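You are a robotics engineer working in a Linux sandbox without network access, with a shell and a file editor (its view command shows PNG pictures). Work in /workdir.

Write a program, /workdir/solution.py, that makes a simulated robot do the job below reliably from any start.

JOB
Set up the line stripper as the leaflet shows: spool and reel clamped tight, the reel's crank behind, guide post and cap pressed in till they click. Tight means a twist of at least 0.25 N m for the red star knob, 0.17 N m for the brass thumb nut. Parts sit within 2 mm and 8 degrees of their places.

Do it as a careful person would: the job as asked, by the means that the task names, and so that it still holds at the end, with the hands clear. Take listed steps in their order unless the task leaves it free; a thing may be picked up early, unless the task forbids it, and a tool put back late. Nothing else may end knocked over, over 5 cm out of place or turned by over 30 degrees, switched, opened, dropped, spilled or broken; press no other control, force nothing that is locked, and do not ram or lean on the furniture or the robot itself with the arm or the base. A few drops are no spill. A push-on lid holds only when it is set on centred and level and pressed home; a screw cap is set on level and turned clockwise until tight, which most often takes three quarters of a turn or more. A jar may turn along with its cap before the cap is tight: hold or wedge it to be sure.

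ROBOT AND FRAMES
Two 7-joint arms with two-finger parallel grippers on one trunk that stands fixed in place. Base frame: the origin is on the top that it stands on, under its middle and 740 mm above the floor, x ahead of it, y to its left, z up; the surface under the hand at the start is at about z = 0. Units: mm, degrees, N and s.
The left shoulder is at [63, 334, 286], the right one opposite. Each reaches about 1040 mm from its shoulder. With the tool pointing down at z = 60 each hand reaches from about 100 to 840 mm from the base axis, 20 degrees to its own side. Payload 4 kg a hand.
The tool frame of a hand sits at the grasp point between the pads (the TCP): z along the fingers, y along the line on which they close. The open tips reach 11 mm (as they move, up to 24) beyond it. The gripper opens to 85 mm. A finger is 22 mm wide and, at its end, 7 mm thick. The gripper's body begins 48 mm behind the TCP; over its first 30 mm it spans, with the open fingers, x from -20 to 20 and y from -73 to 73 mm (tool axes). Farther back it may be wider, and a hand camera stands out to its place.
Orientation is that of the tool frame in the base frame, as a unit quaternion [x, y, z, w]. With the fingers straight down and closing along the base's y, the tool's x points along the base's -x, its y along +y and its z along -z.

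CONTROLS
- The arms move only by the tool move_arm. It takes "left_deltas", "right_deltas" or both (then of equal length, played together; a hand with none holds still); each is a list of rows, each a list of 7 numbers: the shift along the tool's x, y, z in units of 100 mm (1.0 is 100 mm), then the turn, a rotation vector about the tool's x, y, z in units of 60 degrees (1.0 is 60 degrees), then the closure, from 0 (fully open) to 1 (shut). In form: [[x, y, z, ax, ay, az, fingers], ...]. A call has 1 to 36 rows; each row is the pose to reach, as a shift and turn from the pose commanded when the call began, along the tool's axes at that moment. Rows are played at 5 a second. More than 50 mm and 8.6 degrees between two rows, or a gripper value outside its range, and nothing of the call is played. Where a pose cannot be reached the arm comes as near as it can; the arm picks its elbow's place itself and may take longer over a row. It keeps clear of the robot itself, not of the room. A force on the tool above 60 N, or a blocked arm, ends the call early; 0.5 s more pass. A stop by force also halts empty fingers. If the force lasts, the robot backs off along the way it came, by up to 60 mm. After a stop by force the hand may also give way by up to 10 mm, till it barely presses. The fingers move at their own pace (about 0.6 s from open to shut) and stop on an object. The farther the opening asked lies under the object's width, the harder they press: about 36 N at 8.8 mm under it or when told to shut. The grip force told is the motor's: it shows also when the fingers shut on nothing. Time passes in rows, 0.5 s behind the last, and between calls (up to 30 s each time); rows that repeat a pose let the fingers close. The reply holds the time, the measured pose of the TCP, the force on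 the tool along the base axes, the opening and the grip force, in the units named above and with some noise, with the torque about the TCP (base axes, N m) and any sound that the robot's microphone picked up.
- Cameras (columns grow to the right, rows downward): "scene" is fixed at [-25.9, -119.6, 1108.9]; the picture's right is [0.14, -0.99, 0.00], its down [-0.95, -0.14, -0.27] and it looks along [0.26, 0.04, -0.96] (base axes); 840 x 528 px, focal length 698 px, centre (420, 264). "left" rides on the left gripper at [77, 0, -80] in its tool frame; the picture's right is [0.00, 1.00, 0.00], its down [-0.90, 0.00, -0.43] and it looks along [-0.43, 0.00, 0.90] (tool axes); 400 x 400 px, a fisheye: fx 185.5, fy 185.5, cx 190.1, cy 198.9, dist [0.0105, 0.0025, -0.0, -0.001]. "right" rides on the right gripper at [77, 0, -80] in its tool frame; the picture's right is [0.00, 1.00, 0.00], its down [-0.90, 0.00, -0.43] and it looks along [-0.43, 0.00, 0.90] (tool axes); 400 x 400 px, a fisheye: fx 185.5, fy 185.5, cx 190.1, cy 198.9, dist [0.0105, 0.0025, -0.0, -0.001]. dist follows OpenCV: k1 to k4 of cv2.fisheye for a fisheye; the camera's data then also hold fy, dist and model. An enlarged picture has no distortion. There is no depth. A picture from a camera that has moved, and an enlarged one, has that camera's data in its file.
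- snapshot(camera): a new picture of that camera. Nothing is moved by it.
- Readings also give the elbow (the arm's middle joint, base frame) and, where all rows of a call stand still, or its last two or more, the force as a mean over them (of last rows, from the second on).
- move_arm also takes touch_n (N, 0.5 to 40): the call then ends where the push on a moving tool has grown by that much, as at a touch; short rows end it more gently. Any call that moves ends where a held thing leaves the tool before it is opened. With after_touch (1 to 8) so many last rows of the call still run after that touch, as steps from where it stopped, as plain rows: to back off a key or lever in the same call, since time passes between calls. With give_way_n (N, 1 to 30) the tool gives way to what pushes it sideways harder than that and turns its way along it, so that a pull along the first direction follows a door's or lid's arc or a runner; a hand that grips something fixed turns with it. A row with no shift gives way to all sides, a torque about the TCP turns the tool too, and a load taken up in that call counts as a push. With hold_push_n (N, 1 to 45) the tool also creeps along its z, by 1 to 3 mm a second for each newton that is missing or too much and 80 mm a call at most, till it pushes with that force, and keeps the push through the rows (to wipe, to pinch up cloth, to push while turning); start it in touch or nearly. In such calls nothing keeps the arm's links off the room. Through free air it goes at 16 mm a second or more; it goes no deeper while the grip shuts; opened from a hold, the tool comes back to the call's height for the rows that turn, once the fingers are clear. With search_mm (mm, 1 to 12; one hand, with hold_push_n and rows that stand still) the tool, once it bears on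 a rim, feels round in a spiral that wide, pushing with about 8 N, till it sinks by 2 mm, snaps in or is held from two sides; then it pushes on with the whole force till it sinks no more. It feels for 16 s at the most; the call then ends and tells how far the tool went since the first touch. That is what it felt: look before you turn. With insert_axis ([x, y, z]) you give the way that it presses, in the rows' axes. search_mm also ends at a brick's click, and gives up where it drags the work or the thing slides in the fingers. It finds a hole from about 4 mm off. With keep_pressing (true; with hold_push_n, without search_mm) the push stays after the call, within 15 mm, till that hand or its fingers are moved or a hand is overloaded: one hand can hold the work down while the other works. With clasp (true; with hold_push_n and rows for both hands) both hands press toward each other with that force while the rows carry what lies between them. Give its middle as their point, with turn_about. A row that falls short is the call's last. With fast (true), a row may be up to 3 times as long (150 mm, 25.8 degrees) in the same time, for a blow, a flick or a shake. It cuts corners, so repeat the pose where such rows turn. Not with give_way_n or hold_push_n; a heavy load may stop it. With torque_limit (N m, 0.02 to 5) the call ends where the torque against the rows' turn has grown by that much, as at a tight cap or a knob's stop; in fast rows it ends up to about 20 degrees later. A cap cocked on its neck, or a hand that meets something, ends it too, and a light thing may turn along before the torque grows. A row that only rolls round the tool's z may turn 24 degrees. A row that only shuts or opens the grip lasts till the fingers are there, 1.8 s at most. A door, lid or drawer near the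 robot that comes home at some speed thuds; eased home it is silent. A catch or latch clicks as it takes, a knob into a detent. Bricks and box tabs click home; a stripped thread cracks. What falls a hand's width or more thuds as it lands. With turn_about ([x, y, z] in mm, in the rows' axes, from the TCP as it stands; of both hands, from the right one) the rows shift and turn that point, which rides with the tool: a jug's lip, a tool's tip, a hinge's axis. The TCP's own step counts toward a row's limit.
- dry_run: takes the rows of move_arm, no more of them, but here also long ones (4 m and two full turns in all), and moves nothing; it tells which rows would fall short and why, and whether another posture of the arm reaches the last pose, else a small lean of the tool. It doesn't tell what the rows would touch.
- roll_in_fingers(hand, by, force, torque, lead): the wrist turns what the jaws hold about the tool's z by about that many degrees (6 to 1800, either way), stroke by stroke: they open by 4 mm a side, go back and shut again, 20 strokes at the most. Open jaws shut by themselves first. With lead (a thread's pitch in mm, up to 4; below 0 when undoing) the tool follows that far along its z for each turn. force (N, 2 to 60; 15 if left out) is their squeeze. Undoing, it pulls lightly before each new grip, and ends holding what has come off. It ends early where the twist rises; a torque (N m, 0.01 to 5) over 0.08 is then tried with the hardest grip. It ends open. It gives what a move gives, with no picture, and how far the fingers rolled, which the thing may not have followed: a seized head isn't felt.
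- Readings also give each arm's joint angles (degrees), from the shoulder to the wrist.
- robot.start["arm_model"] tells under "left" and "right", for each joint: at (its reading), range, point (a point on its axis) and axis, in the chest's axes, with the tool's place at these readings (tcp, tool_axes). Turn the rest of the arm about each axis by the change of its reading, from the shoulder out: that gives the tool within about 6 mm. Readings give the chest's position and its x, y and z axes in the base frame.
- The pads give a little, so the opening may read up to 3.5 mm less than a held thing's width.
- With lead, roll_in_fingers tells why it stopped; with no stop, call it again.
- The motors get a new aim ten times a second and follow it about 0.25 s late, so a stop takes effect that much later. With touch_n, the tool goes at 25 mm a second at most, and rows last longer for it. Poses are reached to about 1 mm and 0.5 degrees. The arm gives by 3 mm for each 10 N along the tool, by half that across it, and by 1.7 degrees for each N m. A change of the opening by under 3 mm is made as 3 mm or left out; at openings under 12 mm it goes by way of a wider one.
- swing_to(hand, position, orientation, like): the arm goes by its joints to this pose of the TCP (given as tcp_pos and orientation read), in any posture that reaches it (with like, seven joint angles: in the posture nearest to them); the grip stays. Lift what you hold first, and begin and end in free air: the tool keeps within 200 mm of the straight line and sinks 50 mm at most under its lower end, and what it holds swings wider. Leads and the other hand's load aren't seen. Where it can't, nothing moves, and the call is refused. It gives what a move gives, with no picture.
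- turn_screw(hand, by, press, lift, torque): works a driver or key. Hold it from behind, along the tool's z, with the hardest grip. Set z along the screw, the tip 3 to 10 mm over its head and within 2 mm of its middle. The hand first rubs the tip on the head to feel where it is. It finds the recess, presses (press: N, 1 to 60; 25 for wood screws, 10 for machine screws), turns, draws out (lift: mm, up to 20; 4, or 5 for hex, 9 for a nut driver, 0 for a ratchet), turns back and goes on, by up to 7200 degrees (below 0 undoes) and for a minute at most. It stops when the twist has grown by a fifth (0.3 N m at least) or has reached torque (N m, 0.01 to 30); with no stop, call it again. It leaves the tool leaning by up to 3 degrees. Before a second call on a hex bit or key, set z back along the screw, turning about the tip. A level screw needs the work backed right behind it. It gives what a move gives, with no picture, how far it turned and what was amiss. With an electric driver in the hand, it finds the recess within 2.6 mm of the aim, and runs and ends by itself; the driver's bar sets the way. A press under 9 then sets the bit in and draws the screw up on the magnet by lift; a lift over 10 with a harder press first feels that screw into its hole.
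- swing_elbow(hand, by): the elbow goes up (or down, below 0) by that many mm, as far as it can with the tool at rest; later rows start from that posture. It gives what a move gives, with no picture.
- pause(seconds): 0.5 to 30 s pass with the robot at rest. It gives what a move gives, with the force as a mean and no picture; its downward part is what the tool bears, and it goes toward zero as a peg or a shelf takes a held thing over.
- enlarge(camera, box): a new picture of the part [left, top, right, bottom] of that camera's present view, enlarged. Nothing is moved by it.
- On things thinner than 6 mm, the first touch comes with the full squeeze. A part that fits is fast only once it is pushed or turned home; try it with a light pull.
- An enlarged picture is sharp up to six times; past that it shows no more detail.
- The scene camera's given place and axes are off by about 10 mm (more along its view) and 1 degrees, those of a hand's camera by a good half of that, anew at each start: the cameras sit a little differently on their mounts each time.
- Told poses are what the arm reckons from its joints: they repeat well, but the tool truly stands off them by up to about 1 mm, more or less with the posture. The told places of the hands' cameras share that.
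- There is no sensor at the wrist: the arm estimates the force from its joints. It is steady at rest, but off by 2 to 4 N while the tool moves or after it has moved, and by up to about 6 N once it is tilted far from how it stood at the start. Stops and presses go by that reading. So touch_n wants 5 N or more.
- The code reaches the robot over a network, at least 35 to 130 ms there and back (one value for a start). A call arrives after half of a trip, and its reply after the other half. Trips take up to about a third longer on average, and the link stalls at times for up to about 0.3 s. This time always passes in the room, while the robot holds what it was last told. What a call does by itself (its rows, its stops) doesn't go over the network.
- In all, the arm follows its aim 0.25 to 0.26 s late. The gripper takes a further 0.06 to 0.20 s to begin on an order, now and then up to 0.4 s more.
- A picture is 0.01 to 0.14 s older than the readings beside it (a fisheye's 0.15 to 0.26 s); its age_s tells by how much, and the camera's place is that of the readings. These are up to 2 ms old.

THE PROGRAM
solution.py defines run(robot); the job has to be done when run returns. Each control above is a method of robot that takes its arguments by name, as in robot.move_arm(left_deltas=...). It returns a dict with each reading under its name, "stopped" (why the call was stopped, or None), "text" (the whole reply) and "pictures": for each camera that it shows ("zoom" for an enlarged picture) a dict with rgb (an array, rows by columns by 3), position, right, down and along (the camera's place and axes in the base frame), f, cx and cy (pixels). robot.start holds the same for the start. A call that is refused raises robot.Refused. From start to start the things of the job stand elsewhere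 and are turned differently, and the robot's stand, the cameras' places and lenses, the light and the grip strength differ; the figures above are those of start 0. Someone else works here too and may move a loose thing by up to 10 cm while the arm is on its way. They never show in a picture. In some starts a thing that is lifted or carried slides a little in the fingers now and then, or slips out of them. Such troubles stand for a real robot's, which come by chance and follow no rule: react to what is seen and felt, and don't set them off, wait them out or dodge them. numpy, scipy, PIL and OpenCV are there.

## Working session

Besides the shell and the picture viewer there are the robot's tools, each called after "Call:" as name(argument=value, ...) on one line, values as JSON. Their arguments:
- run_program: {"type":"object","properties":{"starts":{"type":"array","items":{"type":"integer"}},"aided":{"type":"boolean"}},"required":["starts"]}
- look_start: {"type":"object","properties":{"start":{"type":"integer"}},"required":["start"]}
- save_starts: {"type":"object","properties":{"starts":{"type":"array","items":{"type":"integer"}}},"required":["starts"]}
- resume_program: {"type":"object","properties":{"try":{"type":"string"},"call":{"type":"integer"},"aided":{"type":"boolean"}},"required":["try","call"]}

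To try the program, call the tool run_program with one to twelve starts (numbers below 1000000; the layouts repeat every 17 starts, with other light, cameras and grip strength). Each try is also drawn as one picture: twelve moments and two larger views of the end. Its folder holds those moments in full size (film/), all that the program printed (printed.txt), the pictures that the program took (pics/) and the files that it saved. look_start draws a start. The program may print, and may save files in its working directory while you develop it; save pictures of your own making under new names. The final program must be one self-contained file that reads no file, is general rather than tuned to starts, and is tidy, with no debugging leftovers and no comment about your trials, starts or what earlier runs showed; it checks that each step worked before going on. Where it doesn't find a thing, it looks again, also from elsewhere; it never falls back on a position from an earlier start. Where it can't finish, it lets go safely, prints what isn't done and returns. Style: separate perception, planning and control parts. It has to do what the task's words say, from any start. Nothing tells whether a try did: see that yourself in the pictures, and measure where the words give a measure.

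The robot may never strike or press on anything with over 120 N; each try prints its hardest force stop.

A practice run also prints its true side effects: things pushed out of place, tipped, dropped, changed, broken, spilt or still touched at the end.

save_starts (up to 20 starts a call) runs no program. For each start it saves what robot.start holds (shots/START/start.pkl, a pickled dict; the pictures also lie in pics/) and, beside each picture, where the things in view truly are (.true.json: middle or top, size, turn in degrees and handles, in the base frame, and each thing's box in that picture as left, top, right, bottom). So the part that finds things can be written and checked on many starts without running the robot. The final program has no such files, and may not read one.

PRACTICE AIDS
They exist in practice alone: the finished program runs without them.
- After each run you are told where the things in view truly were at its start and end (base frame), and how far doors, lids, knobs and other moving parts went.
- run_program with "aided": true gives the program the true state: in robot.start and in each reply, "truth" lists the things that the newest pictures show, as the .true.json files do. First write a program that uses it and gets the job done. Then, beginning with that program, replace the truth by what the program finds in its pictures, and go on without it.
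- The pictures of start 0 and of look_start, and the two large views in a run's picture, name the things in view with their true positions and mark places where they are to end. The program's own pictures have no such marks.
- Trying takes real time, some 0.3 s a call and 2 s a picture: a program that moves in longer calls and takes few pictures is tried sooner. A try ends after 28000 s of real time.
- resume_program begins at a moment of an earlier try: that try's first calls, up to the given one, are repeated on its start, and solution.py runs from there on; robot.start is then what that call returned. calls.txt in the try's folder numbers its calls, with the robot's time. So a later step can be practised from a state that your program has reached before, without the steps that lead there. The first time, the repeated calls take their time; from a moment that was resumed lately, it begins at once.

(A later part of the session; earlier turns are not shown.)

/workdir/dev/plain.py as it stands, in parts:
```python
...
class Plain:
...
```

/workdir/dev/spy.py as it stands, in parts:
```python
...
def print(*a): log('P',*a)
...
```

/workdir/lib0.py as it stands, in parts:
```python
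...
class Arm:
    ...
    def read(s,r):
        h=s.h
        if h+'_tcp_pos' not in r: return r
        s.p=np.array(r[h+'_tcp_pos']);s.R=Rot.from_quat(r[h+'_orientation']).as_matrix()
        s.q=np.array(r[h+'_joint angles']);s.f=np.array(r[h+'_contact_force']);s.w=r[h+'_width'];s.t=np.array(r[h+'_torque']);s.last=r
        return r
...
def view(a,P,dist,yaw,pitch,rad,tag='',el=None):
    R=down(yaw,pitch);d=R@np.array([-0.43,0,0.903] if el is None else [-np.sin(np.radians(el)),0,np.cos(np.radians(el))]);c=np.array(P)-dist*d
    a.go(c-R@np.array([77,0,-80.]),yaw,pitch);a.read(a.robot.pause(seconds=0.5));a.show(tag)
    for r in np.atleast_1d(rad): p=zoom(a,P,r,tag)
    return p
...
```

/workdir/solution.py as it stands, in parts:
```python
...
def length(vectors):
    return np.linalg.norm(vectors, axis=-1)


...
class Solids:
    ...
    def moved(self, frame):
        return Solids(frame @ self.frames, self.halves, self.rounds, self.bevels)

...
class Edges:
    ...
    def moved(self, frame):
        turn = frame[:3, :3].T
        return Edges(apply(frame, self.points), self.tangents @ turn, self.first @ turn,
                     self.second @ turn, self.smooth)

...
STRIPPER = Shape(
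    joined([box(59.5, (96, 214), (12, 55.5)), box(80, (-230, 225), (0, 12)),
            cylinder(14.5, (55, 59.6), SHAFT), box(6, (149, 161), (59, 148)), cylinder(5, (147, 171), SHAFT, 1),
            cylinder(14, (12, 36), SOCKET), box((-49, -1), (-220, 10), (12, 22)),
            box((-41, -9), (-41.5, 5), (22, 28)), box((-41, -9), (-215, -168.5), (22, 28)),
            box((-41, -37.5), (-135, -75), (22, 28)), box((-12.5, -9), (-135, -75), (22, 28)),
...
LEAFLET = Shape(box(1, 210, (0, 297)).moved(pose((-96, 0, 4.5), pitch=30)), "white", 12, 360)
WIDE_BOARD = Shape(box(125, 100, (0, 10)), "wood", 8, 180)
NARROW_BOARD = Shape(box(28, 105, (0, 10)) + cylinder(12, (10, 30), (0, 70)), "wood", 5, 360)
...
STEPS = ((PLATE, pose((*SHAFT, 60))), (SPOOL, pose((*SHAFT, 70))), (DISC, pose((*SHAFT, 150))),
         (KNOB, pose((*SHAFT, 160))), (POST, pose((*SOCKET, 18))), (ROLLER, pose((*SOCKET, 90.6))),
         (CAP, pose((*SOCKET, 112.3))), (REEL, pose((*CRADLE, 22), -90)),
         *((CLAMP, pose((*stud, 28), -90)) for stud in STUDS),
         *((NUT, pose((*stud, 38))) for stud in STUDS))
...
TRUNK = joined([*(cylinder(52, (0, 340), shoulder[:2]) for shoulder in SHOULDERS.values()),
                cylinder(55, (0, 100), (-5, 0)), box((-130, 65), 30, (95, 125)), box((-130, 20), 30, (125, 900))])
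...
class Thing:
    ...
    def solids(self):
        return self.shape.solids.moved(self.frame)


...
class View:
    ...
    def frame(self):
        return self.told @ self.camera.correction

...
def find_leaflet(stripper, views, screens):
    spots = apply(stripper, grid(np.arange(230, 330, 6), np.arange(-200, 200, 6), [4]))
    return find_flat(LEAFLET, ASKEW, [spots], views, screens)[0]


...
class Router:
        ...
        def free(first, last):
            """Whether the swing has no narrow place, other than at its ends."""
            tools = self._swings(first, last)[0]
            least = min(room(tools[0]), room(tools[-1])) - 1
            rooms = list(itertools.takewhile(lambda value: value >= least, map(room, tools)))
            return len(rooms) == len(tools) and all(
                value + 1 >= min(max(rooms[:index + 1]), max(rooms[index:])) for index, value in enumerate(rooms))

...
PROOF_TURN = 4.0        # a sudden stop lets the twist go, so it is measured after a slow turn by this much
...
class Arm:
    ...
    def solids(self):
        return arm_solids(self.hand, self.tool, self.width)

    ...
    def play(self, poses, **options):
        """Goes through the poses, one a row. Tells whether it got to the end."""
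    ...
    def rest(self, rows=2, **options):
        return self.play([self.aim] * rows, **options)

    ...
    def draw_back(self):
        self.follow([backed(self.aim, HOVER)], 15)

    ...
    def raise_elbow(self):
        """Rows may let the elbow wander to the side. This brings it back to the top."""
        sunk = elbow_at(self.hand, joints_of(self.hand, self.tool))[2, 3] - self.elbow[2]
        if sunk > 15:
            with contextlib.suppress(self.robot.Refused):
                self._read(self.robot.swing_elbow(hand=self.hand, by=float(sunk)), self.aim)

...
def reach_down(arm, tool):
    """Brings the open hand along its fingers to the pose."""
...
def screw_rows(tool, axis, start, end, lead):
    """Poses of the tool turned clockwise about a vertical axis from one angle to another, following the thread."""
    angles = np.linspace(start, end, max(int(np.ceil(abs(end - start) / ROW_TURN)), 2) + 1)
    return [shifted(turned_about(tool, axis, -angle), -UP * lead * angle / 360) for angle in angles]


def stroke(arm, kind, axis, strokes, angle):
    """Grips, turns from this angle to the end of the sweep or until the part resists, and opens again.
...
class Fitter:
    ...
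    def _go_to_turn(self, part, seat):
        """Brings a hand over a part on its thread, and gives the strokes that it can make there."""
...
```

```bash
cd /workdir; tail -64 runs/033_start131/calls.txt | awk '{printf "%s %s %s | ", $1,$2,$4}'; echo; cat dev/plain.py; ls runs/033_start131/pics | tail -24
```

```text
847 1888.7 swing_to | 848 1889.8 pause | 849 1889.9 enlarge | 850 1893.8 swing_to | 851 1894.9 pause | 852 1895.1 enlarge | 853 1897.1 swing_to | 854 1898.2 pause | 855 1898.3 enlarge | 856 1904.7 swing_to | 857 1905.8 pause | 858 1906.0 enlarge | 859 1907.6 move_arm | 860 1910.0 swing_to | 861 1911.3 pause | 862 1916.2 move_arm | 863 1920.0 move_arm | 864 1921.2 move_arm | 865 1925.1 move_arm | 866 1927.1 move_arm | 867 1928.8 move_arm | 868 1929.8 move_arm | 869 1934.6 swing_to | 870 1935.7 pause | 871 1940.5 move_arm | 872 1942.2 move_arm | 873 1943.4 move_arm | 874 1945.1 move_arm | 875 1946.7 swing_to | 876 1947.8 pause | 877 1948.0 enlarge | 878 1954.5 swing_to | 879 1955.6 pause | 880 1955.8 enlarge | 881 1957.1 move_arm | 882 1959.5 swing_to | 883 1960.7 pause | 884 1965.5 move_arm | 885 1971.0 move_arm | 886 1972.4 move_arm | 887 1976.3 move_arm | 888 1979.2 move_arm | 889 1980.5 move_arm | 890 1982.0 move_arm | 891 1983.5 move_arm | 892 1990.7 move_arm | 893 1992.2 move_arm | 894 1996.0 move_arm | 895 1997.7 move_arm | 896 1999.2 swing_to | 897 2000.3 pause | 898 2000.4 enlarge | 899 2004.4 swing_to | 900 2005.5 pause | 901 2005.6 enlarge | 902 2007.6 swing_to | 903 2008.7 pause | 904 2008.8 enlarge | 905 2015.2 swing_to | 906 2016.4 pause | 907 2016.5 enlarge | 908 2019.0 swing_to | 909 2021.5 swing_to | 910 2022.7 pause | 
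# replay helper for plain (no spy) runs: Plain(run,start).view(n,hand,width)
from dev.data import *
import json,os
MOUNT=pose(CAMERA_PLACE, pitch=-25.5) @ pose(yaw=90)
class Plain:
    def __init__(s,run,start):
        s.P=f'runs/{run:03d}_start{start}/pics/';s.cams={}
        for h in SIDES:
            k=s.cams[h]=Camera.__new__(Camera);k.hand=h;k.correction=pose();k.balance=np.ones(3)
        s.nums=sorted(int(os.path.basename(f).split('_')[0]) for f in glob.glob(s.P+'*zoom.json'))
        f=f'tmp/plain_{run}_{start}.pkl'
        if not os.path.exists(f):
            wide=list(itertools.takewhile(lambda n:abs(s.js(n)['f']-s.js(s.nums[0])['f'])<1,s.nums))
            assert len(wide)==44,len(wide)
            views=[s.view(n,'left' if i<14 or i>=36 else 'right') for i,n in enumerate(wide)]
            for h in SIDES: s.cams[h].balance=white_balance([v for v in views[:28] if v.camera is s.cams[h]])
            calibrate(views);S=find_stripper(views).frame
            B=find_boards(apply(S,BENCH),views,TRUNK+STRIPPER.solids.moved(S))
            pickle.dump(({h:(c.correction,c.balance) for h,c in s.cams.items()},S,[(b.shape is WIDE_BOARD,b.frame) for b in B]),open(f,'wb'))
        C,s.S,B=pickle.load(open(f,'rb'))
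        for h in SIDES: s.cams[h].correction,s.cams[h].balance=C[h]
        s.W=World([Thing(STRIPPER,s.S)]+[Thing(WIDE_BOARD if w else NARROW_BOARD,f) for w,f in B])
    def js(s,n): return json.load(open(s.P+'%03d_zoom.json'%n))
    def view(s,n,h,w=85):
        j=s.js(n);j['rgb']=cv2.imread(s.P+'%03d_zoom.png'%n)[:,:,::-1]
        tool=View(j,s.cams[h],TRUNK).told@inverse(MOUNT)
        v=View(j,s.cams[h],arm_solids(h,tool,w));v.tool=tool;return v
    def times(s):
        t=[float(l.split()[1]) for l in open(s.P+'../calls.txt') if 'enlarge' in l]
        return dict(zip(s.nums,t))
    def sheet(s,t0,t1,cols=8,w=190,skipwide=True):
        ims=[]
        for n,t in s.times().items():
            if t0<=t<=t1 and not(skipwide and abs(s.js(n)['f']-s.js(s.nums[0])['f'])<.5):
                im=cv2.resize(cv2.imread(s.P+'%03d_zoom.png'%n),(w,w),interpolation=cv2.INTER_AREA);cv2.putText(im,'%d %ds'%(n,t),(3,14),0,.45,(0,255,255),1);ims.append(im)
        cv2.imwrite('tmp/a.png',mont(ims,cols));return len(ims)
if __name__=='__main__': print(Plain(*map(int,sys.argv[1:3])).sheet(*map(int,sys.argv[3:])))
835_zoom.json
835_zoom.png
838_zoom.json
838_zoom.png
909_zoom.json
909_zoom.png
912_zoom.json
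912_zoom.png
915_zoom.json
915_zoom.png
919_zoom.json
919_zoom.png
938_zoom.json
938_zoom.png
941_zoom.json
941_zoom.png
959_zoom.json
959_zoom.png
963_zoom.json
963_zoom.png
966_zoom.json
966_zoom.png
969_zoom.json
969_zoom.png
```

```bash
cd /workdir && ls dev && cat dev/spy.py && cat dev/tw2.py && sed -n 1800,2020p solution.py
```

```text
askew.py
collect.py
data.py
dropper.py
drops.py
elbow.py
handeval.py
hands.py
hands2.py
handset.py
ik.py
lint.py
lost.py
nutexp.py
nutexp2.py
plain.py
plan.py
recal.py
refits.py
rr.py
scores.py
short.py
showfit.py
spy.py
swingtest.py
tr.py
tune.py
tw.py
tw2.py
x.py
import pickle,time,traceback,sys
_LOG=open('log.txt','w');_R=[None]
np.set_printoptions(precision=1,suppress=True,linewidth=250)
def log(*a):
    t=_R[0].last['clock'] if _R[0] else 0
    _LOG.write(' '.join(('%.0f '%t+' '.join('%.2f'%x if isinstance(x,float) else str(x) for x in a)).split(' ')).replace('[ ','[').replace('  ',' ').replace('  ',' ').replace('[ ','[')+'\n');_LOG.flush()
def print(*a): log('P',*a)
def fs(F,s=None): return f"{(apply(F,s.middle) if s else F[:3,3])} y{yaw_of(F):.1f} t{tilt_of(F):.1f}"
class Spy:
    def __init__(s,robot): s.r=robot;s.pics=[];s.start=robot.start;s.Refused=robot.Refused;s.last=robot.start;s.n=0;s.truth=[];s.arms={};s.events=[];s.known={};s.held=None
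    def __getattr__(s,n):
        def f(**k):
            s.n+=1
            if s.last['clock']>4300: raise SystemError('too long')
            try: r=getattr(s.r,n)(**k)
            except s.Refused as e: log('!REFUSED',s.n,n,e,k if n!='move_arm' else '');raise
            if 'clock' in r and 'left_tcp_pos' in r: s.last=r
            if n=='enlarge':
                z=r['pictures']['zoom'];s.truth=r.get('truth') or []
                for t in s.truth:
                    c=np.array(t['centre']);old=s.known.setdefault(t['name'],[]);many={'parts board':3,'black foot clamp':2,'brass thumb nut':2}.get(t['name'],1)
                    d=[length(c-o) for o in old]
                    if not d or min(d)>4 and len(old)<many: old.append(c)
                    elif min(d)>4:
                        same=[np.array(u['centre']) for u in s.truth if u['name']==t['name']]
                        i=min(range(len(old)),key=lambda i:d[i]+1e4*any(length(u-old[i])<4 for u in same))
                        if t['name']!=s.held: log('M',t['name'],old[i],c)
                        old[i]=c
                s.pics.append(dict(z,rgb=None,call=s.n,hand=k['camera'],truth=r.get('truth'),state={h:(a.tool.copy(),a.width) for h,a in s.arms.items()}));z['call']=s.n
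            elif n!='snapshot' and n!='dry_run':
                h=k.get('hand') or ('left' if 'left_deltas' in k else 'right');g=lambda x:np.array(r[h+'_'+x])
                T=pose(g('tcp_pos'));T[:3,:3]=Rotation.from_quat(g('orientation')).as_matrix()
                who=[x.name for x in traceback.extract_stack()[:-1] if x.name not in('play','rest')][-2:]
                log('c%d'%s.n,h[0],'.'.join(who),len(k.get(h+'_deltas',[])),fs(T@FINGERS_DOWN),'f',g('contact_force').round(),'tq %.2f'%g('torque')[2],'w%.1f g%.0f'%(g('width'),g('gripper_force')),'e %.0f'%length(g('elbow')-elbow_at(h,joints_of(h,T))[:3,3]),'HEARD '+str(r['heard']) if r.get('heard') else '','STOP '+r['stopped'][:100].replace('; the commanded pose is now the measured one','') if r.get('stopped') else '')
            return r
        return f
def _wrap(owner,name,after):
    d=owner is None;f=globals()[name] if d else getattr(owner,name)
    def g(*a,**k):
        t=time.process_time();r=f(*a,**k)
        try: after(r,time.process_time()-t,*a)
        except Exception: log(traceback.format_exc())
        return r
    globals().__setitem__(name,g) if d else setattr(owner,name,g)
def _truth(name,p):
    c=[t for t in _R[0].truth if t['name']==name]
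    if not c: return ''
    t=min(c,key=lambda t:length(t['centre']-p));return f"truth {np.array(t['centre'])} y{t['yaw']} t{t['tilt']}"
_NAMES={id(v):k for k,v in list(globals().items()) if isinstance(v,(Shape,Kind))}
def _w(world): return [(_NAMES[id(t.kind or t.shape)],t.frame,t.fitted) for t in world.things]
def _refit(r,t,part,views,world):
    kind=part.kind
    log('F',kind.name,fs(r.frame,r.shape),'s',r.score,_truth(kind.name,r.middle),[v.call for v in views]);_R[0].events.append(('refit',kind.name,part.frame,[v.call for v in views],_w(world.without(part)),r.frame,r.score,part.handled))
def _hand(r,t,shape,in_tool,tool,view,screens):
    k=[k for k,_ in STEPS if k.shape is shape][0]
    log('H',k.name,'d',r.middle-apply(in_tool,shape.middle),turn_of(r.frame@inverse(in_tool)),'s',r.score,'at',apply(tool,r.middle),_truth(k.name,apply(tool,r.middle)),view.call);_R[0].events.append(('hand',k.name,tool@in_tool,[view.call],tool,tool@r.frame,r.score))
_wrap(None,'refit',_refit);_wrap(None,'fit_in_hand',_hand)
_wrap(None,'find_parts',lambda r,t,k,*a:log('S',k.name,'%.0fs'%t,*[f'{f.middle.round()} {f.score:.2f}' for f in r[:4]]))
_wrap(None,'find_stripper',lambda r,t,*a:log('S stripper',fs(r.frame),r.score))
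_wrap(None,'find_leaflet',lambda r,t,*a:log('S leaflet',fs(r.frame),r.score))
_wrap(None,'find_boards',lambda r,t,*a:log('S boards',*[f'{f.middle.round()} {f.score:.2f}' for f in r]))
_wrap(None,'plan_strokes',lambda r,t,*a:log('T strokes',r and (r.hand,fs(r.start@FINGERS_DOWN),r.sweep)))
_wrap(TransferPlanner,'to',lambda r,t,s,g:log('T',s.part.kind.name,'%.0fs'%t,r and f"{r.hand} {r.cost:.0f} o{r.opening} {fs(s.frame@r.grasp@FINGERS_DOWN)} -> {fs(r.goal@r.grasp@FINGERS_DOWN)}"))
_wrap(Arm,'__init__',lambda r,t,s,robot,h:robot.arms.__setitem__(h,s))
_wrap(View,'__init__',lambda r,t,s,p,*a:setattr(s,'call',p['call']))
_wrap(Lookout,'confirm',lambda r,t,s,p,v:log('C',r,fs(p.frame,p.shape)))
_wrap(None,'grip',lambda r,t,a,tr:setattr(_R[0],'held',tr.part.kind.name))
def _cp(r,t,world,hand,load,goal,entry):
    space, tool = Space(hand, world.without(load.part), BARE), goal @ inverse(load.in_tool)
    way = [backed(tool, back) for back in PLACE_BACKS] + [shifted(tool, UP * (entry + 10))]
    log('R' if r else 'P noroom',load.part.kind.name,entry,max(strain(hand,s) for s in way),float(min(space.hand_room(s,load.width) for s in way)))
_wrap(None,'can_place',_cp)
_wrap(Router,'_detour',lambda r,t,s:log('P detour','%.0fs'%t,r and len(r.across)))
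_wrap(Lookout,'recheck',lambda r,t,s,p:log('K',fs(p.frame,p.shape),_truth(p.kind.name,p.middle)))
_wrap(None,'loosen',lambda *a:log('P loosened'))
def _dump(*a):
    R=_R[0];pickle.dump(dict(pics=R.pics,events=R.events,cams={h:(a.camera.correction,a.camera.balance) for h,a in R.arms.items()}),open('run.pkl','wb'))
def _state(r,t,s,*a):
    _R[0].events.append(('state',_R[0].n,_w(s.world),s.rig.arm.hand));log('STATE',_R[0].n);_dump()
_ds=Fitter._do_step
def _ds2(s,*a):
    try: _ds(s,*a)
    except Exception:
        log('!FAILED',traceback.format_exc()[-600:]);s._free_hand()
    if _R[0].last['clock']>4000: raise SystemError('too long')
Fitter._do_step=_ds2
_wrap(Fitter,'_do_step',_state);_wrap(Lookout,'survey',_state)
_run=run
def run(robot):
    _R[0]=Spy(robot);t0=time.time();log('wall',time.strftime('%X'))
    try: _run(_R[0])
    except Exception: log('!EXC',traceback.format_exc())
    _dump();log('P wall',time.strftime('%X'),time.time()-t0)
import sys,glob,re,numpy as np
for run in sys.argv[1:]:
  for f in sorted(glob.glob(f'runs/{run}_start*/log.txt')):
    L=[l for l in open(f) if 'REFUSED' not in l];cur=[]
    for i,l in enumerate(L):
        if 'stroke.set_opening' in l and 'tighten.stroke' in L[i-1]:
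            tq=lambda s:float(re.search(r'tq (\S+)',s)[1]);n=int(L[i-1].split()[4]);g=float(re.search(r' g(\d+)',L[i-1])[1])
            cur.append((tq(L[i-1])-tq(l),n<5,g))
        if 'has taken a twist' in l:
            if 'nut' in l: print(f[5:-8],'g%.0f'%np.median([c[2] for c in cur]),' '.join(('%d'%(100*c[0]))+'*'*c[1] for c in cur))
            cur=[]
    steps = [inverse(a) @ b for a, b in zip(leg, leg[1:])]
    marks = np.cumsum([0] + [max(length(step[:3, 3]) / row_shift, length(turn_of(step)) / ROW_TURN) for step in steps])
    if marks[-1] < 1e-3:
        return []
    count = int(np.ceil(marks[-1] + 1.1))
    speeds = np.r_[0.5, np.ones(count - 2), 0.4]
    places = np.interp(np.cumsum(speeds) * marks[-1] / speeds.sum(), marks, np.arange(len(leg)))
    indices = np.minimum(places.astype(int), len(leg) - 2)
    return [between(leg[index], leg[index + 1], place - index) for index, place in zip(indices, places)]


class Arm:
    """An arm with its latest readings. Its aim is the pose last asked of it, from which rows are counted."""

    def __init__(self, robot, hand):
        self.robot, self.hand = robot, hand
        self.camera = Camera(robot, hand)
        self.opening = FULL_OPENING
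        self.load = None
        self.clicked = False
        self._read(robot.start)

    def _read(self, reply, aim=None):
        def reading(name):
            return np.array(reply[f"{self.hand}_{name}"], float)

        self.tool = pose(reading("tcp_pos"))
        self.tool[:3, :3] = Rotation.from_quat(reading("orientation")).as_matrix()
        self.force, self.torque = reading("contact_force"), reading("torque")
        self.width, self.elbow = float(reading("width")), reading("elbow")
        self.stopped = reply.get("stopped") or ""
        self.aim = self.tool if self.stopped or aim is None else aim
        self.clicked |= any(sound in str(reply.get("heard")) for sound in ("snap", "click"))
        if self.load and ("left the tool" in self.stopped or self.width < self.load.width - 5):
            raise Dropped(f"the {self.load.part.kind.name} has slipped out")

    @property
    def solids(self):
        return arm_solids(self.hand, self.tool, self.width)

    @property
    def held(self):
        """The pose of the part in the hand."""
        return self.tool @ self.load.in_tool

    def play(self, poses, **options):
        """Goes through the poses, one a row. Tells whether it got to the end."""
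        closure = float(np.clip(1 - self.opening / FULL_OPENING, 0, 1))
        for first in range(0, len(poses), ROWS_PER_CALL):
            batch = poses[first:first + ROWS_PER_CALL]
            steps = [inverse(self.aim) @ tool for tool in batch]
            rows = [[*np.r_[step[:3, 3] / 100, turn_of(step) / 60].round(6).tolist(), closure] for step in steps]
            try:
                reply = self.robot.move_arm(**{f"{self.hand}_deltas": rows}, **options)
            except self.robot.Refused as refusal:
                raise Trouble(f"the {self.hand} arm cannot move so: {refusal}") from refusal
            self._read(reply, None if "hold_push_n" in options else batch[-1])
            if self.stopped:
                return False
        return True

    def rest(self, rows=2, **options):
        return self.play([self.aim] * rows, **options)

    def come_to_rest(self):
        self._read(self.robot.pause(seconds=0.5), self.aim)

    def set_opening(self, opening, rows=1):
        self.opening = min(opening, FULL_OPENING)
        self.rest(rows)

    def follow(self, leg, row_shift=ROW_SHIFT):
        """Goes along the leg through free air."""
        if leg and not self.play(paced([self.aim, *leg], row_shift)):
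            raise Trouble(f"the {self.hand} arm has met something")

    def draw_back(self):
        self.follow([backed(self.aim, HOVER)], 15)

    def feel(self, *stretches, touch=TOUCH):
        """Goes to each pose at its pace, in mm a row, until it touches something. Tells whether it did."""
        rows = [self.aim]
        for goal, row_shift in stretches:
            rows += paced([rows[-1], goal], row_shift)
        return not self.play(rows[1:], touch_n=touch)

    def raise_elbow(self):
        """Rows may let the elbow wander to the side. This brings it back to the top."""
        sunk = elbow_at(self.hand, joints_of(self.hand, self.tool))[2, 3] - self.elbow[2]
        if sunk > 15:
            with contextlib.suppress(self.robot.Refused):
                self._read(self.robot.swing_elbow(hand=self.hand, by=float(sunk)), self.aim)

    def swing(self, goal, splits=2):
        """Goes to a pose by the joints, into the posture with the elbow up; where that is refused, in halves."""
        joints, side = joints_of(self.hand, goal), SIDES[self.hand]
        like = np.insert(joints, 2, 0) * (-side, 1, 1, 1, side, 1, side)
        self.raise_elbow()
        try:
            self._read(self.robot.swing_to(hand=self.hand, position=goal[:3, 3].tolist(), like=like.tolist(),
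                                           orientation=Rotation.from_matrix(goal[:3, :3]).as_quat().tolist()), goal)
        except self.robot.Refused as refusal:
            if not splits:
                raise Trouble(f"the {self.hand} arm cannot get there: {refusal}") from refusal
            for stop in (tool_at(self.hand, (joints_of(self.hand, self.tool) + joints) / 2), goal):
                self.swing(stop, splits - 1)
        if self.stopped:
            raise Trouble(f"the {self.hand} arm has met something")


class Rig:
    """Both arms. One works while the other is parked."""

    def __init__(self, robot, world):
        self.world = world
        self.arms = {hand: Arm(robot, hand) for hand in SIDES}
        self.arm = self.arms["left"]

    @property
    def solids(self):
        return joined(arm.solids for arm in self.arms.values())

    @property
    def clicked(self):
        """Whether a click was heard since a part was last taken up."""
        return any(arm.clicked for arm in self.arms.values())

    def forget_clicks(self):
        for arm in self.arms.values():
            arm.clicked = False

    def spread_out(self):
        """Parks both arms from where they are, high above everything."""
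        for hand, arm in self.arms.items():
            arm.swing(parking(hand, self.world))

    def use(self, hand):
        if hand != self.arm.hand:
            self.park()
            self.arm = self.arms[hand]
        return self.arm

    def park(self):
        self.go(parking(self.arm.hand, self.world))

    def go(self, goal):
        arm = self.arm
        world = self.world.without(arm.load and arm.load.part)
        route = Router(arm.hand, world, arm.width, arm.load, arm.aim, goal).route()
        if not route:
            raise Trouble(f"the {arm.hand} arm has no free way")
        arm.follow(route.up[1:])
        for stop in route.across:
            arm.swing(stop)
        arm.follow(route.down[1:], 15)
        arm.come_to_rest()


# ======================================================================================
# Control: working in contact
# ======================================================================================

def reach_down(arm, tool):
    """Brings the open hand along its fingers to the pose."""
    if arm.feel((backed(tool, 40), 5), (backed(tool, 8), 4), (tool, 2)):
        short = apply(inverse(arm.tool), tool[:3, 3])[2]
        arm.follow([backed(arm.tool, 3)])
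        if short > 2.5:
            raise Trouble("the fingers have landed on something")
    elif length(arm.tool[:3, 3] - tool[:3, 3]) > 2.5:
        raise Trouble("the hand has fallen short")


def grip(arm, transfer):
    tool = transfer.part.frame @ transfer.grasp
    reach_down(arm, tool)
    offset = apply(inverse(arm.tool), tool[:3, 3]) * (1, 0, 1)
    arm.set_opening(0, rows=2)
    if not -4 < arm.width - transfer.width < 2.5:
        raise Trouble(f"the fingers have missed the {transfer.part.kind.name}")
    arm.load = Load(transfer.part, shifted(inverse(transfer.grasp), offset), arm.width, transfer.part.frame)


def squeeze(arm, tool):
    """Shuts the fingers on a part for a moment, and draws back."""
    opening = arm.opening
    reach_down(arm, tool)
    arm.set_opening(0, rows=4)
    arm.set_opening(opening, rows=2)
    arm.draw_back()


def let_go(arm):
    """Opens the hand, notes where the part was left, and draws back."""
    load = arm.load
    load.part.frame, load.part.handled, arm.load = arm.held, True, None
    arm.set_opening(load.width + RELEASE_GAP, rows=2)
    arm.draw_back()


def lift(arm, height):
    """Raises the held part. One that does not come along is left where it is."""
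    if arm.feel((shifted(arm.aim, UP * min(height, 8)), 2.5), (shifted(arm.aim, UP * height), 5), touch=16):
        let_go(arm)
        raise Trouble("the part is caught")


def lower(arm, goal, entry):
    """Lowers the held part toward the goal until it bears on something. Tells how far above it that was."""
    tool = goal @ inverse(arm.load.in_tool)
    above = arm.tool[2, 3] - tool[2, 3]
    stretches = [(entry + 5, 4), (max(entry - 28, 5), 1.5), (5, 4), (-8, 1.2)]
    arm.feel(*((shifted(tool, UP * height), pace) for height, pace in stretches if height < above))
    return arm.tool[2, 3] - tool[2, 3]


def insert(arm, goal, entry):
    """Lowers the held part onto its seat. Where it catches on a rim, it feels round for the way.
    Tells whether it got there."""
    for turn in (4, -8):
        if lower(arm, goal, entry) < 2.5:
```

```bash
cd /workdir && python3 - <<'E'
import cv2,numpy as np
ims=[]
for n in (909,912,915,919,938,941,959,963,966,969):
    im=cv2.resize(cv2.imread(f'runs/033_start131/pics/{n}_zoom.png'),(280,280),interpolation=cv2.INTER_AREA)
    cv2.putText(im,str(n),(3,14),0,.5,(0,255,255),1);ims.append(im)
cv2.imwrite('tmp/c131.png',np.vstack([np.hstack(ims[:5]),np.hstack(ims[5:])]))
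E
```

```text
(no output)
```

View /workdir/tmp/c131.png

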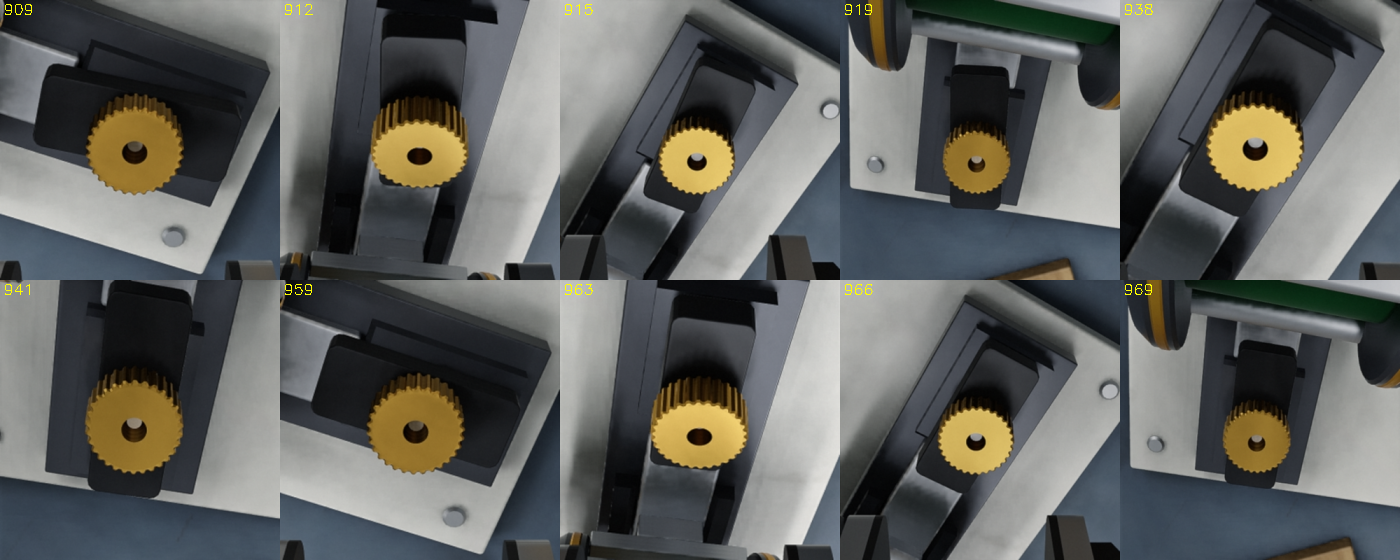

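```bash
cd /workdir && cat dev/nutexp2.py; cat build.py; grep -n "^class \|^def " solution.py | sed -n 1,200p | awk -F: '{printf "%s:%s | ", $1,$2}'; echo; sed -n '/^class Fitter/,/def _put/p' solution.py; sed -n '/^class Thing/,/^# ====/p' solution.py | head -110
```

```text
def _work(s):
    s.lookout.survey()
    for kind,seat in STEPS[-2:]: s._do_step(kind,s.world.stripper.frame@seat)
Fitter.work=_work;Fitter._straighten_clamp=lambda *a:False
def tighten(arm,kind,axis,strokes):
    reach_down(arm,strokes.start);S=strokes.start;tw=[]
    for i in range(int(15*180/strokes.sweep)):
        r,b=stroke(arm,kind,axis,strokes,0.0);tw.append(b);arm.play(screw_rows(S,axis,r,0,1))
    log('X strokes',(100*np.array(tw)).round())
    at=lambda a:turned_about(S,axis,-a)
    def tq(): return round(100*arm.torque[2])
    def seq(a,closed,step):
        arm.opening=strokes.opening;arm.follow([at(a)]);arm.set_opening(0 if closed else strokes.opening);o=[]
        arm.play([at(a+x) for x in np.cumsum(step)]);o.append(tq());arm.come_to_rest();o.append(tq());arm.come_to_rest();o.append(tq())
        if closed: arm.set_opening(strokes.opening);o.append(tq());arm.come_to_rest();o.append(tq())
        return o
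    for step in ([4,4,2,2],[4,2,1,.5,.5,.5,.5]):
        for a in (0,35,70,105):
            log('X seq',len(step),a,seq(a,0,step),seq(a,1,step),seq(a,1,step))
    for a in (0,60):
        arm.follow([at(a)]);arm.set_opening(0,rows=2);f=[arm.force[2]];z=[arm.tool[2,3]]
        for h in range(2,13,1):
            arm.play([shifted(at(a),UP*h)]);f.append(arm.force[2]);z.append(arm.tool[2,3])
        arm.set_opening(strokes.opening,rows=2);f.append(arm.force[2]);log('X pull',np.array(f),np.array(z)-z[0])
    arm.draw_back();return .3
import sys,glob
extra=sys.argv[1:]
text='\n'.join(open(f).read() for f in sorted(glob.glob('src/*.py')))
for f in extra: text+='\n\n'+open(f).read()
open('solution.py','w').write(text)
open('core.py','w').write('\n'.join(open(f).read() for f in sorted(glob.glob('src/*.py'))))
19:class Trouble(Exception) | 23:class Dropped(Trouble) | 34:def pose(at=(0, 0, 0), yaw=0.0, pitch=0.0, roll=0.0) | 43:def twist(shift, turn) | 50:def inverse(frame) | 57:def apply(frame, points) | 61:def shifted(frame, by) | 65:def turned_about(frame, point, yaw) | 69:def turn_of(frame) | 73:def length(vectors) | 77:def unit(vectors) | 81:def wrap(angle, period=360) | 85:def bearing(vector) | 89:def heading(angle) | 94:def angle_between(a, b) | 98:def tilt_of(frame) | 102:def lean_of(axis) | 107:def yaw_of(frame) | 112:def grid(*axes) | 116:def spread(half, step) | 122:class Solids | 195:def joined(many) | 199:def box(x, y, z) | 205:def cylinder(radius, z, at=(0, 0), bevel=0.0) | 210:def drum(radius, y, at, bevel=0.0) | 215:class Edges | 251:def rim_edges(radius, z, step, slopes=(0, 0)) | 258:def cylinder_edges(halves, bevel, step) | 270:def box_edges(halves, step) | 279:def face_points(halves, is_round, step) | 297:class Hole | 313:def through(width, height, square=False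) | 318:class Shape | 412:class Handle | 424:class Kind | 438:def star_knob() | 443:def braid_reel() | 500:def tip_reach(opening) | 506:def hand_solids(opening) | 529:def hand_points(opening) | 547:class Thing | 564:class World | 632:class Camera | 665:class View | 742:def matched_sights(views) | 754:def calibrate(views) | 791:def white_balance(views) | 806:def sample(image, pixels) | 811:def outline(view, edges) | 818:def edge_evidence(view, edges, pivot, reach) | 840:def colour_match(shape, frame, view, screens) | 860:class Fit | 874:def fit(shape, frame, views, screens, slack, doubt=(30, 30, 30, 20, 20, 20), axes=np.eye(3)) | 924:def best_views(views, points, screens, count) | 942:def scan(shape, attitudes, spots, views, screens, pitch) | 966:def search_pitch(shape) | 970:def upright_attitudes(shape) | 975:def tilted_attitudes(shape, tilts) | 982:def floor_of(area, pitch, ground) | 990:def patch_on(floor, pitch, ground) | 997:def all_patches(shape, area, ground) | 1005:def coloured_patches(shape, area, views, screens, ground=Solids()) | 1034:def settle(shape, attitudes, spots, views, screens, tries=2, doubt=(30, 30, 30, 20, 20, 20)) | 1041:def find_flat(shape, attitudes, patches, views, screens) | 1050:def find_stripper(views) | 1055:def find_leaflet(stripper, views, screens) | 1060:def find_boards(area, views, screens) | 1069:def distinct(fits) | 1078:def resting(found, screens) | 1092:def either_way(kind, found, views, screens) | 1101:def place_part(kind, spots, views, screens, any_attitude) | 1111:def promising(shape, attitudes, patches, views, screens) | 1120:def find_parts(kind, count, area, views, world, any_attitude) | 1137:def find_fallen(kind, count, area, views, world) | 1149:def refit(part, views, world) | 1167:def levelled(found, views, world) | 1186:def fit_in_hand(shape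, in_tool, tool, view, screens) | 1214:def tool_down(at, yaw, pitch=0.0, roll=0.0) | 1219:def backed(tool, distance) | 1223:def parking(hand, world) | 1231:def wrist_of(tool) | 1235:def joints_of(hand, tool) | 1251:def elbow_at(hand, joints) | 1255:def tool_at(hand, joints) | 1259:def swing_time(hand, start, goal) | 1263:def strain(hand, tool) | 1273:def reaches(hand, tool) | 1277:def drawn_in(hand, tool) | 1285:def arm_solids(hand, tool, opening=FULL_OPENING, radius=LINK_RADIUS) | 1295:class Load | 1305:class Route | 1312:class Space | 1360:class Router | 1434:def calibration_poses(hand, aside) | 1443:def viewpoint(space, screens, point, radius, distance, start, earlier=()) | 1477:class Grasps | 1487:def grasps_of(kind) | 1508:def fingertips(tools, widths) | 1517:class Target | 1526:def seat_target(kind, seat) | 1534:def spot_target(kind, spot, tilt) | 1548:class Transfer | 1560:class TransferPlanner | 1672:def free_spots(world, part, destination, count=12) | 1693:def set_aside(world, part, seat=None) | 1702:def hindrances(world, part, seat) | 1712:def crowders(world, part) | 1719:def plan_set_down(world, hand, tool, load) | 1734:def can_place(world, hand, load, goal, entry) | 1741:def plan_press(world, part, seat, nearest_hand, start) | 1754:class Strokes | 1762:def plan_strokes(world, part, seat, nearest_hand) | 1793:def between(start, end, share) | 1798:def paced(leg, row_shift) | 1811:class Arm | 1910:class Rig | 1962:def reach_down(arm, tool) | 1973:def grip(arm, transfer) | 1983:def squeeze(arm, tool) | 1992:def let_go(arm) | 2000:def lift(arm, height) | 2007:def lower(arm, goal, entry) | 2016:def insert(arm, goal, entry) | 2030:def press_home(arm, tool) | 2045:def screw_rows(tool, axis, start, end, lead) | 2051:def stroke(arm, kind, axis, strokes, angle) | 2066:def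 tighten(arm, kind, axis, strokes) | 2083:def loosen(arm, kind, axis, strokes) | 2102:class Lookout | 2277:def slid(load, seen) | 2300:def misfit(part, seat) | 2310:def sits(part, seat, raised=0.0) | 2315:class Fitter | 2492:def run(robot) | 
class Fitter:
    def __init__(self, robot):
        self.world = World()
        self.rig = Rig(robot, self.world)
        self.lookout = Lookout(self.rig)

    @property
    def undone(self):
        return [kind.name for kind, _ in STEPS[sum(thing.fitted for thing in self.world.things):]]

    def work(self):
        """Does the steps in their order."""
        self.lookout.survey()
        for kind, seat in STEPS:
            self._do_step(kind, self.world.stripper.frame @ seat)
            print(f"The {kind.name} is fitted.")

    def stand_back(self):
        """Lets go of what a hand still holds, at need on whatever is below it, and parks the arm."""
        with contextlib.suppress(Trouble):
            self._free_hand()
        arm = self.rig.arm
        if arm.load:
            lower(arm, shifted(arm.held, -UP * arm.load.part.shape.lowest(arm.held)), 0)
            let_go(arm)
        self.rig.park()

    def _do_step(self, kind, seat):
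        for _ in range(ATTEMPTS):
            try:
                self._free_hand()
                if self._advance(kind, seat):
                    return
            except Trouble as trouble:
                print(f"Trying again: {trouble}.")
        raise Trouble(f"the {kind.name} cannot be fitted")

    def _advance(self, kind, seat):
        """Does the next thing that the step needs. Tells whether the step is complete."""
        world, lookout = self.world, self.lookout
        if not world.loose(kind):
            lookout.search(kind)
        if not world.loose(kind):
            raise Trouble(f"no {kind.name} is to be seen")
        part = min(world.loose(kind), key=lambda part: length(part.middle - seat[:3, 3]) + 100 * len(part.missed))
        for other in list(hindrances(world, part, seat)):
            self._clear_away(other)
        views = lookout.inspect(part)
        if sits(part, seat, raised=kind.stays_up + 1):
            part.fitted = self._fasten(part, seat)
            if part.fitted:
                part.frame = shifted(part.frame, -UP * misfit(part, seat)[1])
            return part.fitted
        transfer = TransferPlanner(world, part).to(seat_target(kind, seat)) or set_aside(world, part, seat)
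        if transfer:
            self._carry_out(transfer, views)
        elif not any(self._clear_away(other) for other in crowders(world, part)):
            raise Trouble(f"there is no way to take the {kind.name}")
        return False

    def _clear_away(self, part):
        views = self.lookout.inspect(part)
        transfer = set_aside(self.world, part)
        if transfer:
            self._carry_out(transfer, views)
        return bool(transfer)

    def _carry_out(self, transfer, views):
        self._take(transfer, views)
        self._put(transfer.goal, transfer.target.entry)

    def _take(self, transfer, views):
        part, arm = transfer.part, self.rig.use(transfer.hand)
        tool = part.frame @ transfer.grasp
        missed, part.missed = part.missed, (*part.missed, tool)
        arm.set_opening(transfer.opening)
        self.rig.go(backed(tool, HOVER))
        if not self.lookout.confirm(part, views):
            raise Trouble(f"the {part.kind.name} is not where it was")
        try:
            grip(arm, transfer)
        except Trouble:
            arm.set_opening(transfer.opening)
            arm.follow([backed(tool, HOVER)], 15)
            raise
        part.missed = missed
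        self.lookout.look_in_hand()
        lift(arm, 25)
        self.rig.forget_clicks()

    def _put(self, goal, entry=0.0):
class Thing:
    shape: Shape
    frame: np.ndarray
    kind: Kind = None
    fitted: bool = False
    handled: bool = False       # it was set down by a hand, so it is known which way up it is
    missed: tuple = ()          # the tool's poses in grasps that have failed on it

    @property
    def middle(self):
        return apply(self.frame, self.shape.middle)

    @property
    def solids(self):
        return self.shape.solids.moved(self.frame)


class World:
    """What has been found so far, and where."""

    def __init__(self, things=()):
        self.things = list(things)
        self.mirages = []       # places where a part seemed to lie, but the fingers found none

    @property
    def stripper(self):
        return next((thing for thing in self.things if thing.shape is STRIPPER), None)

    def without(self, *things):
        return World(thing for thing in self.things if thing not in things)

    def loose(self, kind=None):
        return [thing for thing in self.things
                if thing.kind and not thing.fitted and kind in (None, thing.kind)]

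    def accounts_for(self, point):
        places = self.mirages + [thing.middle for thing in self.things if thing.kind]
        return any(length(place - point) < 8 for place in places)

    def seats(self, kind):
        return [self.stripper.frame @ seat for other, seat in STEPS if other is kind]

    def when_due(self, kind):
        """This world, with the seats filled that come before those of this kind."""
        earlier = itertools.takewhile(lambda step: step[0] is not kind, STEPS)
        return World(self.things + [Thing(other.shape, self.stripper.frame @ seat) for other, seat in earlier])

    @property
    def ground(self):
        """What a part may lie on, apart from the bench."""
        return joined(thing.solids for thing in self.things if not thing.kind)

    @property
    def perches(self):
        """What a part may have fallen onto, apart from the bench."""
        return self.ground + joined(thing.solids for thing in self.things if thing.fitted)

    @property
    def screens(self):
        """All that may stand between a camera and a thing."""
        backs = (LEAFLET_BACK.moved(thing.frame) for thing in self.things if thing.shape is LEAFLET)
        return joined([TRUNK, *(thing.solids for thing in self.things), *backs])

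    @property
    def obstacles(self):
        """All that a hand has to keep clear of."""
        room = ROOM.moved(self.stripper.frame) if self.stripper else UNKNOWN_ROOM
        stands = (LEAFLET_STAND.moved(thing.frame) for thing in self.things if thing.shape is LEAFLET)
        return joined([self.screens, room, *stands])


# ======================================================================================
```

```bash
cd /workdir && grep -n "^LEAFLET\|^STEPS\|^ROOM\|^BENCH" -A3 solution.py | head -50; sed -n 1050,1060p solution.py; sed -n 1752,1780p solution.py; tail -3 runs/033_start127/calls.txt; grep -n "class Camera" -A32 solution.py
```

```text
393:LEAFLET = Shape(box(1, 210, (0, 297)).moved(pose((-96, 0, 4.5), pitch=30)), "white", 12, 360)
394-WIDE_BOARD = Shape(box(125, 100, (0, 10)), "wood", 8, 180)
395-NARROW_BOARD = Shape(box(28, 105, (0, 10)) + cylinder(12, (10, 30), (0, 70)), "wood", 5, 360)
396-
--
400:LEAFLET_BACK = box((0, 40), 210, (-10, 240)).moved(LEAFLET.solids.frames[0])
401:LEAFLET_STAND = box((0, 100), 210, (0, 100)) + box(98, 210, (0, 20))
402-
403-# The stripper is fixed to its bench. In its frame: the bench's top, the walls and the bench next to it.
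404:BENCH = ((-300, -600, 0), (415, 600, 0))
405:ROOM = joined([box(900, 1500, (-100, 0)), box((412, 600), 1500, (0, 1500)),
406-               box(900, (-800, -598), (0, 1500)), box(415, (640, 1200), (0, 130)),
407-               box((195, 415), (640, 1200), (0, 280))])
408-UNKNOWN_ROOM = box(2000, 2000, (-100, 270)) + box(900, (-800, -440), (0, 1500))
--
487:STEPS = ((PLATE, pose((*SHAFT, 60))), (SPOOL, pose((*SHAFT, 70))), (DISC, pose((*SHAFT, 150))),
488-         (KNOB, pose((*SHAFT, 160))), (POST, pose((*SOCKET, 18))), (ROLLER, pose((*SOCKET, 90.6))),
489-         (CAP, pose((*SOCKET, 112.3))), (REEL, pose((*CRADLE, 22), -90)),
490-         *((CLAMP, pose((*stud, 28), -90)) for stud in STUDS),
def find_stripper(views):
    patches = coloured_patches(STRIPPER, ((0, -600), (750, 750)), views, TRUNK)[:3]
    return max(find_flat(STRIPPER, ASKEW, patches, views, TRUNK), default=Fit(STRIPPER, pose()))


def find_leaflet(stripper, views, screens):
    spots = apply(stripper, grid(np.arange(230, 330, 6), np.arange(-200, 200, 6), [4]))
    return find_flat(LEAFLET, ASKEW, [spots], views, screens)[0]


def find_boards(area, views, screens):

@dataclass
class Strokes:
    """How a hand turns a part down its thread: from this pose, clockwise by the sweep, again and again."""
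    hand: str
    start: np.ndarray
    sweep: float
    opening: float


def plan_strokes(world, part, seat, nearest_hand):
    """The longest and most upright strokes for which there is room, or None."""
    handle, shape = part.kind.handles[0], part.shape
    opening = 2 * length(shape.edges.points[:, :2]).max() + RELEASE_GAP
    yaws = yaw_of(part.frame) - np.arange(0, 360, 15)
    stride = (shape.period or 15) // 15
    options = []
    for hand, slant, raised in itertools.product(SIDES, (0, 6, -6, 10, -10, 15, -15), (0, 2)):
        space = Space(hand, world.without(part))
        at = seat[:3, 3] + UP * (handle.z[0] + 2 + PAD_HALF_WIDTH * np.radians(abs(slant)) + raised)
        tools = [backed(tool_down(at, yaw, slant), tip_reach(handle.width)) for yaw in yaws]
        rolls = [abs(joints_of(hand, tool)[5]) for tool in tools]
        costs = [space.crowding([tool, backed(tool, HOVER)], opening) + max(roll - 95, 0) / 8
                 for tool, roll in zip(tools, rolls)] * 2
        for first, count in itertools.product(range(0, len(yaws), stride), range(4, 13, stride)):
            cost = max(costs[first:first + count + 1]) + 60 / count + abs(slant) / 3 + raised + (hand != nearest_hand)
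            options.append((cost, Strokes(hand, tools[first], 15 * count, opening)))
    cost, strokes = min(options, key=lambda option: option[0])
    return strokes if cost < np.inf else None
744 1712.4 s swing_to
745 1715.1 s swing_to
746 1716.2 s pause
632:class Camera:
633-    """A hand's camera. Its correction is how it truly sits, seen from where it is told to sit."""
634-
635-    def __init__(self, robot, hand):
636-        self.robot, self.hand = robot, hand
637-        self.lens = robot.snapshot(camera=hand)["pictures"][hand]
638-        self.correction = pose()
639-        self.balance = np.ones(3)
640-
641-    def _pixels(self, spots):
642-        lens = self.lens
643-        matrix = np.array([[lens["f"], 0, lens["cx"]], [0, lens["fy"], lens["cy"]], [0, 0, 1.0]])
644-        return cv2.fisheye.distortPoints(spots[None], matrix, np.array(lens["dist"], float))[0]
645-
646-    def _enlarge(self, across, down, half, screen):
647-        spots = np.array([across, down]) + half * np.array([(-1.0, 0), (1, 0), (0, -1), (0, 1)])
648-        pixels = np.clip(self._pixels(spots), 0, len(self.lens["rgb"]))
649-        try:
650-            reply = self.robot.enlarge(camera=self.hand, box=np.r_[pixels.min(axis=0), pixels.max(axis=0)].tolist())
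651-        except self.robot.Refused as refusal:
652-            raise Trouble(f"the {self.hand} camera gives no picture: {refusal}") from refusal
653-        return View(reply["pictures"]["zoom"], self, screen)
654-
655-    def wide(self, screen):
656-        return [self._enlarge(*tile, screen) for tile in WIDE_TILES]
657-
658-    def close(self, tool, point, radius, screen):
659-        mount = pose(CAMERA_PLACE, pitch=-25.5) @ pose(yaw=90) @ self.correction
660-        sight = apply(inverse(tool @ mount), point)
661-        half = np.clip(radius * length(sight) / sight[2] ** 2, 0.17, 0.7)
662-        return self._enlarge(*(sight[:2] / sight[2]), half, screen)
663-
664-
```

```bash
cd /workdir && cp solution.py tmp/final_5a5e.py && cat > dev/mkaudit.py <<'E'
# writes dev/audit.py: resumed at the end of a plain run, it strokes the nuts further and logs twist and true turn
from dev.plain import *
run_,start=map(int,sys.argv[1:3]);P=Plain(run_,start)
wide=P.nums[:44];views=[P.view(n,'left' if i<14 or i>=36 else 'right') for i,n in enumerate(wide)]
L=find_leaflet(P.S,views,TRUNK+STRIPPER.solids.moved(P.S));print(P.S[:3,3],L.middle,L.score)
open('dev/audit.py','w').write(f'''
_S=np.array({P.S.tolist()});_L=np.array({L.frame.tolist()})
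_B={[(t.shape is WIDE_BOARD,t.frame.tolist()) for t in P.W.things[1:]]}
def _yaw(arm,name,p):
    r=arm.robot.snapshot(camera=arm.hand);c=[t for t in r.get('truth') or [] if t['name']==name and length(t['centre']-p)<30]
    return (c[0]['yaw'],c[0]['centre'][2]) if c else None
def _work(s):
    W=s.world
    W.things+=[Thing(STRIPPER,_S),Thing(LEAFLET,_L)]+[Thing(WIDE_BOARD if w else NARROW_BOARD,np.array(f)) for w,f in _B]
    parts=[Thing(k.shape,_S@seat,k,True) for k,seat in STEPS];W.things+=parts
    for part in parts[-2:]:
        kind,seat=part.kind,part.frame;axis=seat[:3,3]
        strokes=s._go_to_turn(part,seat);arm=s.rig.arm;reach_down(arm,strokes.start)
        y=[_yaw(arm,kind.name,part.middle)];tw=[];free=[]
        for i in range(12):
            r,b=stroke(arm,kind,axis,strokes,0.0);tw.append(b);arm.play(screw_rows(strokes.start,axis,r,0,1));arm.raise_elbow()
            if i in(0,1,3,11): y.append(_yaw(arm,kind.name,part.middle))
        for i in range(8):
            rows=screw_rows(strokes.start,axis,0,strokes.sweep-PROOF_TURN,1);proof=screw_rows(strokes.start,axis,strokes.sweep-PROOF_TURN,strokes.sweep,1)
            arm.play([arm.aim,*rows,*proof[1:]]);h=arm.torque[2];arm.rest(4);free.append(h-arm.torque[2]);arm.play(screw_rows(strokes.start,axis,strokes.sweep,0,1));arm.raise_elbow()
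        __builtins__['print'](strokes.hand,strokes.sweep,'true yaw,z',y,'twists',np.round(tw,2).tolist(),'mean %.3f'%np.mean(tw),'open jaws',np.round(free,2).tolist(),'mean %.3f'%np.mean(free))
        arm.draw_back()
Fitter.work=_work
''' .replace("__builtins__['print']","__import__('builtins').print"))
E
timeout 550 ./py dev/mkaudit.py 33 127 && python3 build.py dev/spy.py dev/audit.py && python3 -c "import ast;ast.parse(open('/workdir/solution.py').read())"
```

```text
[284.8 0.85 -0. ] [571.91 0.62 133.1 ] 0.802267642478631
```

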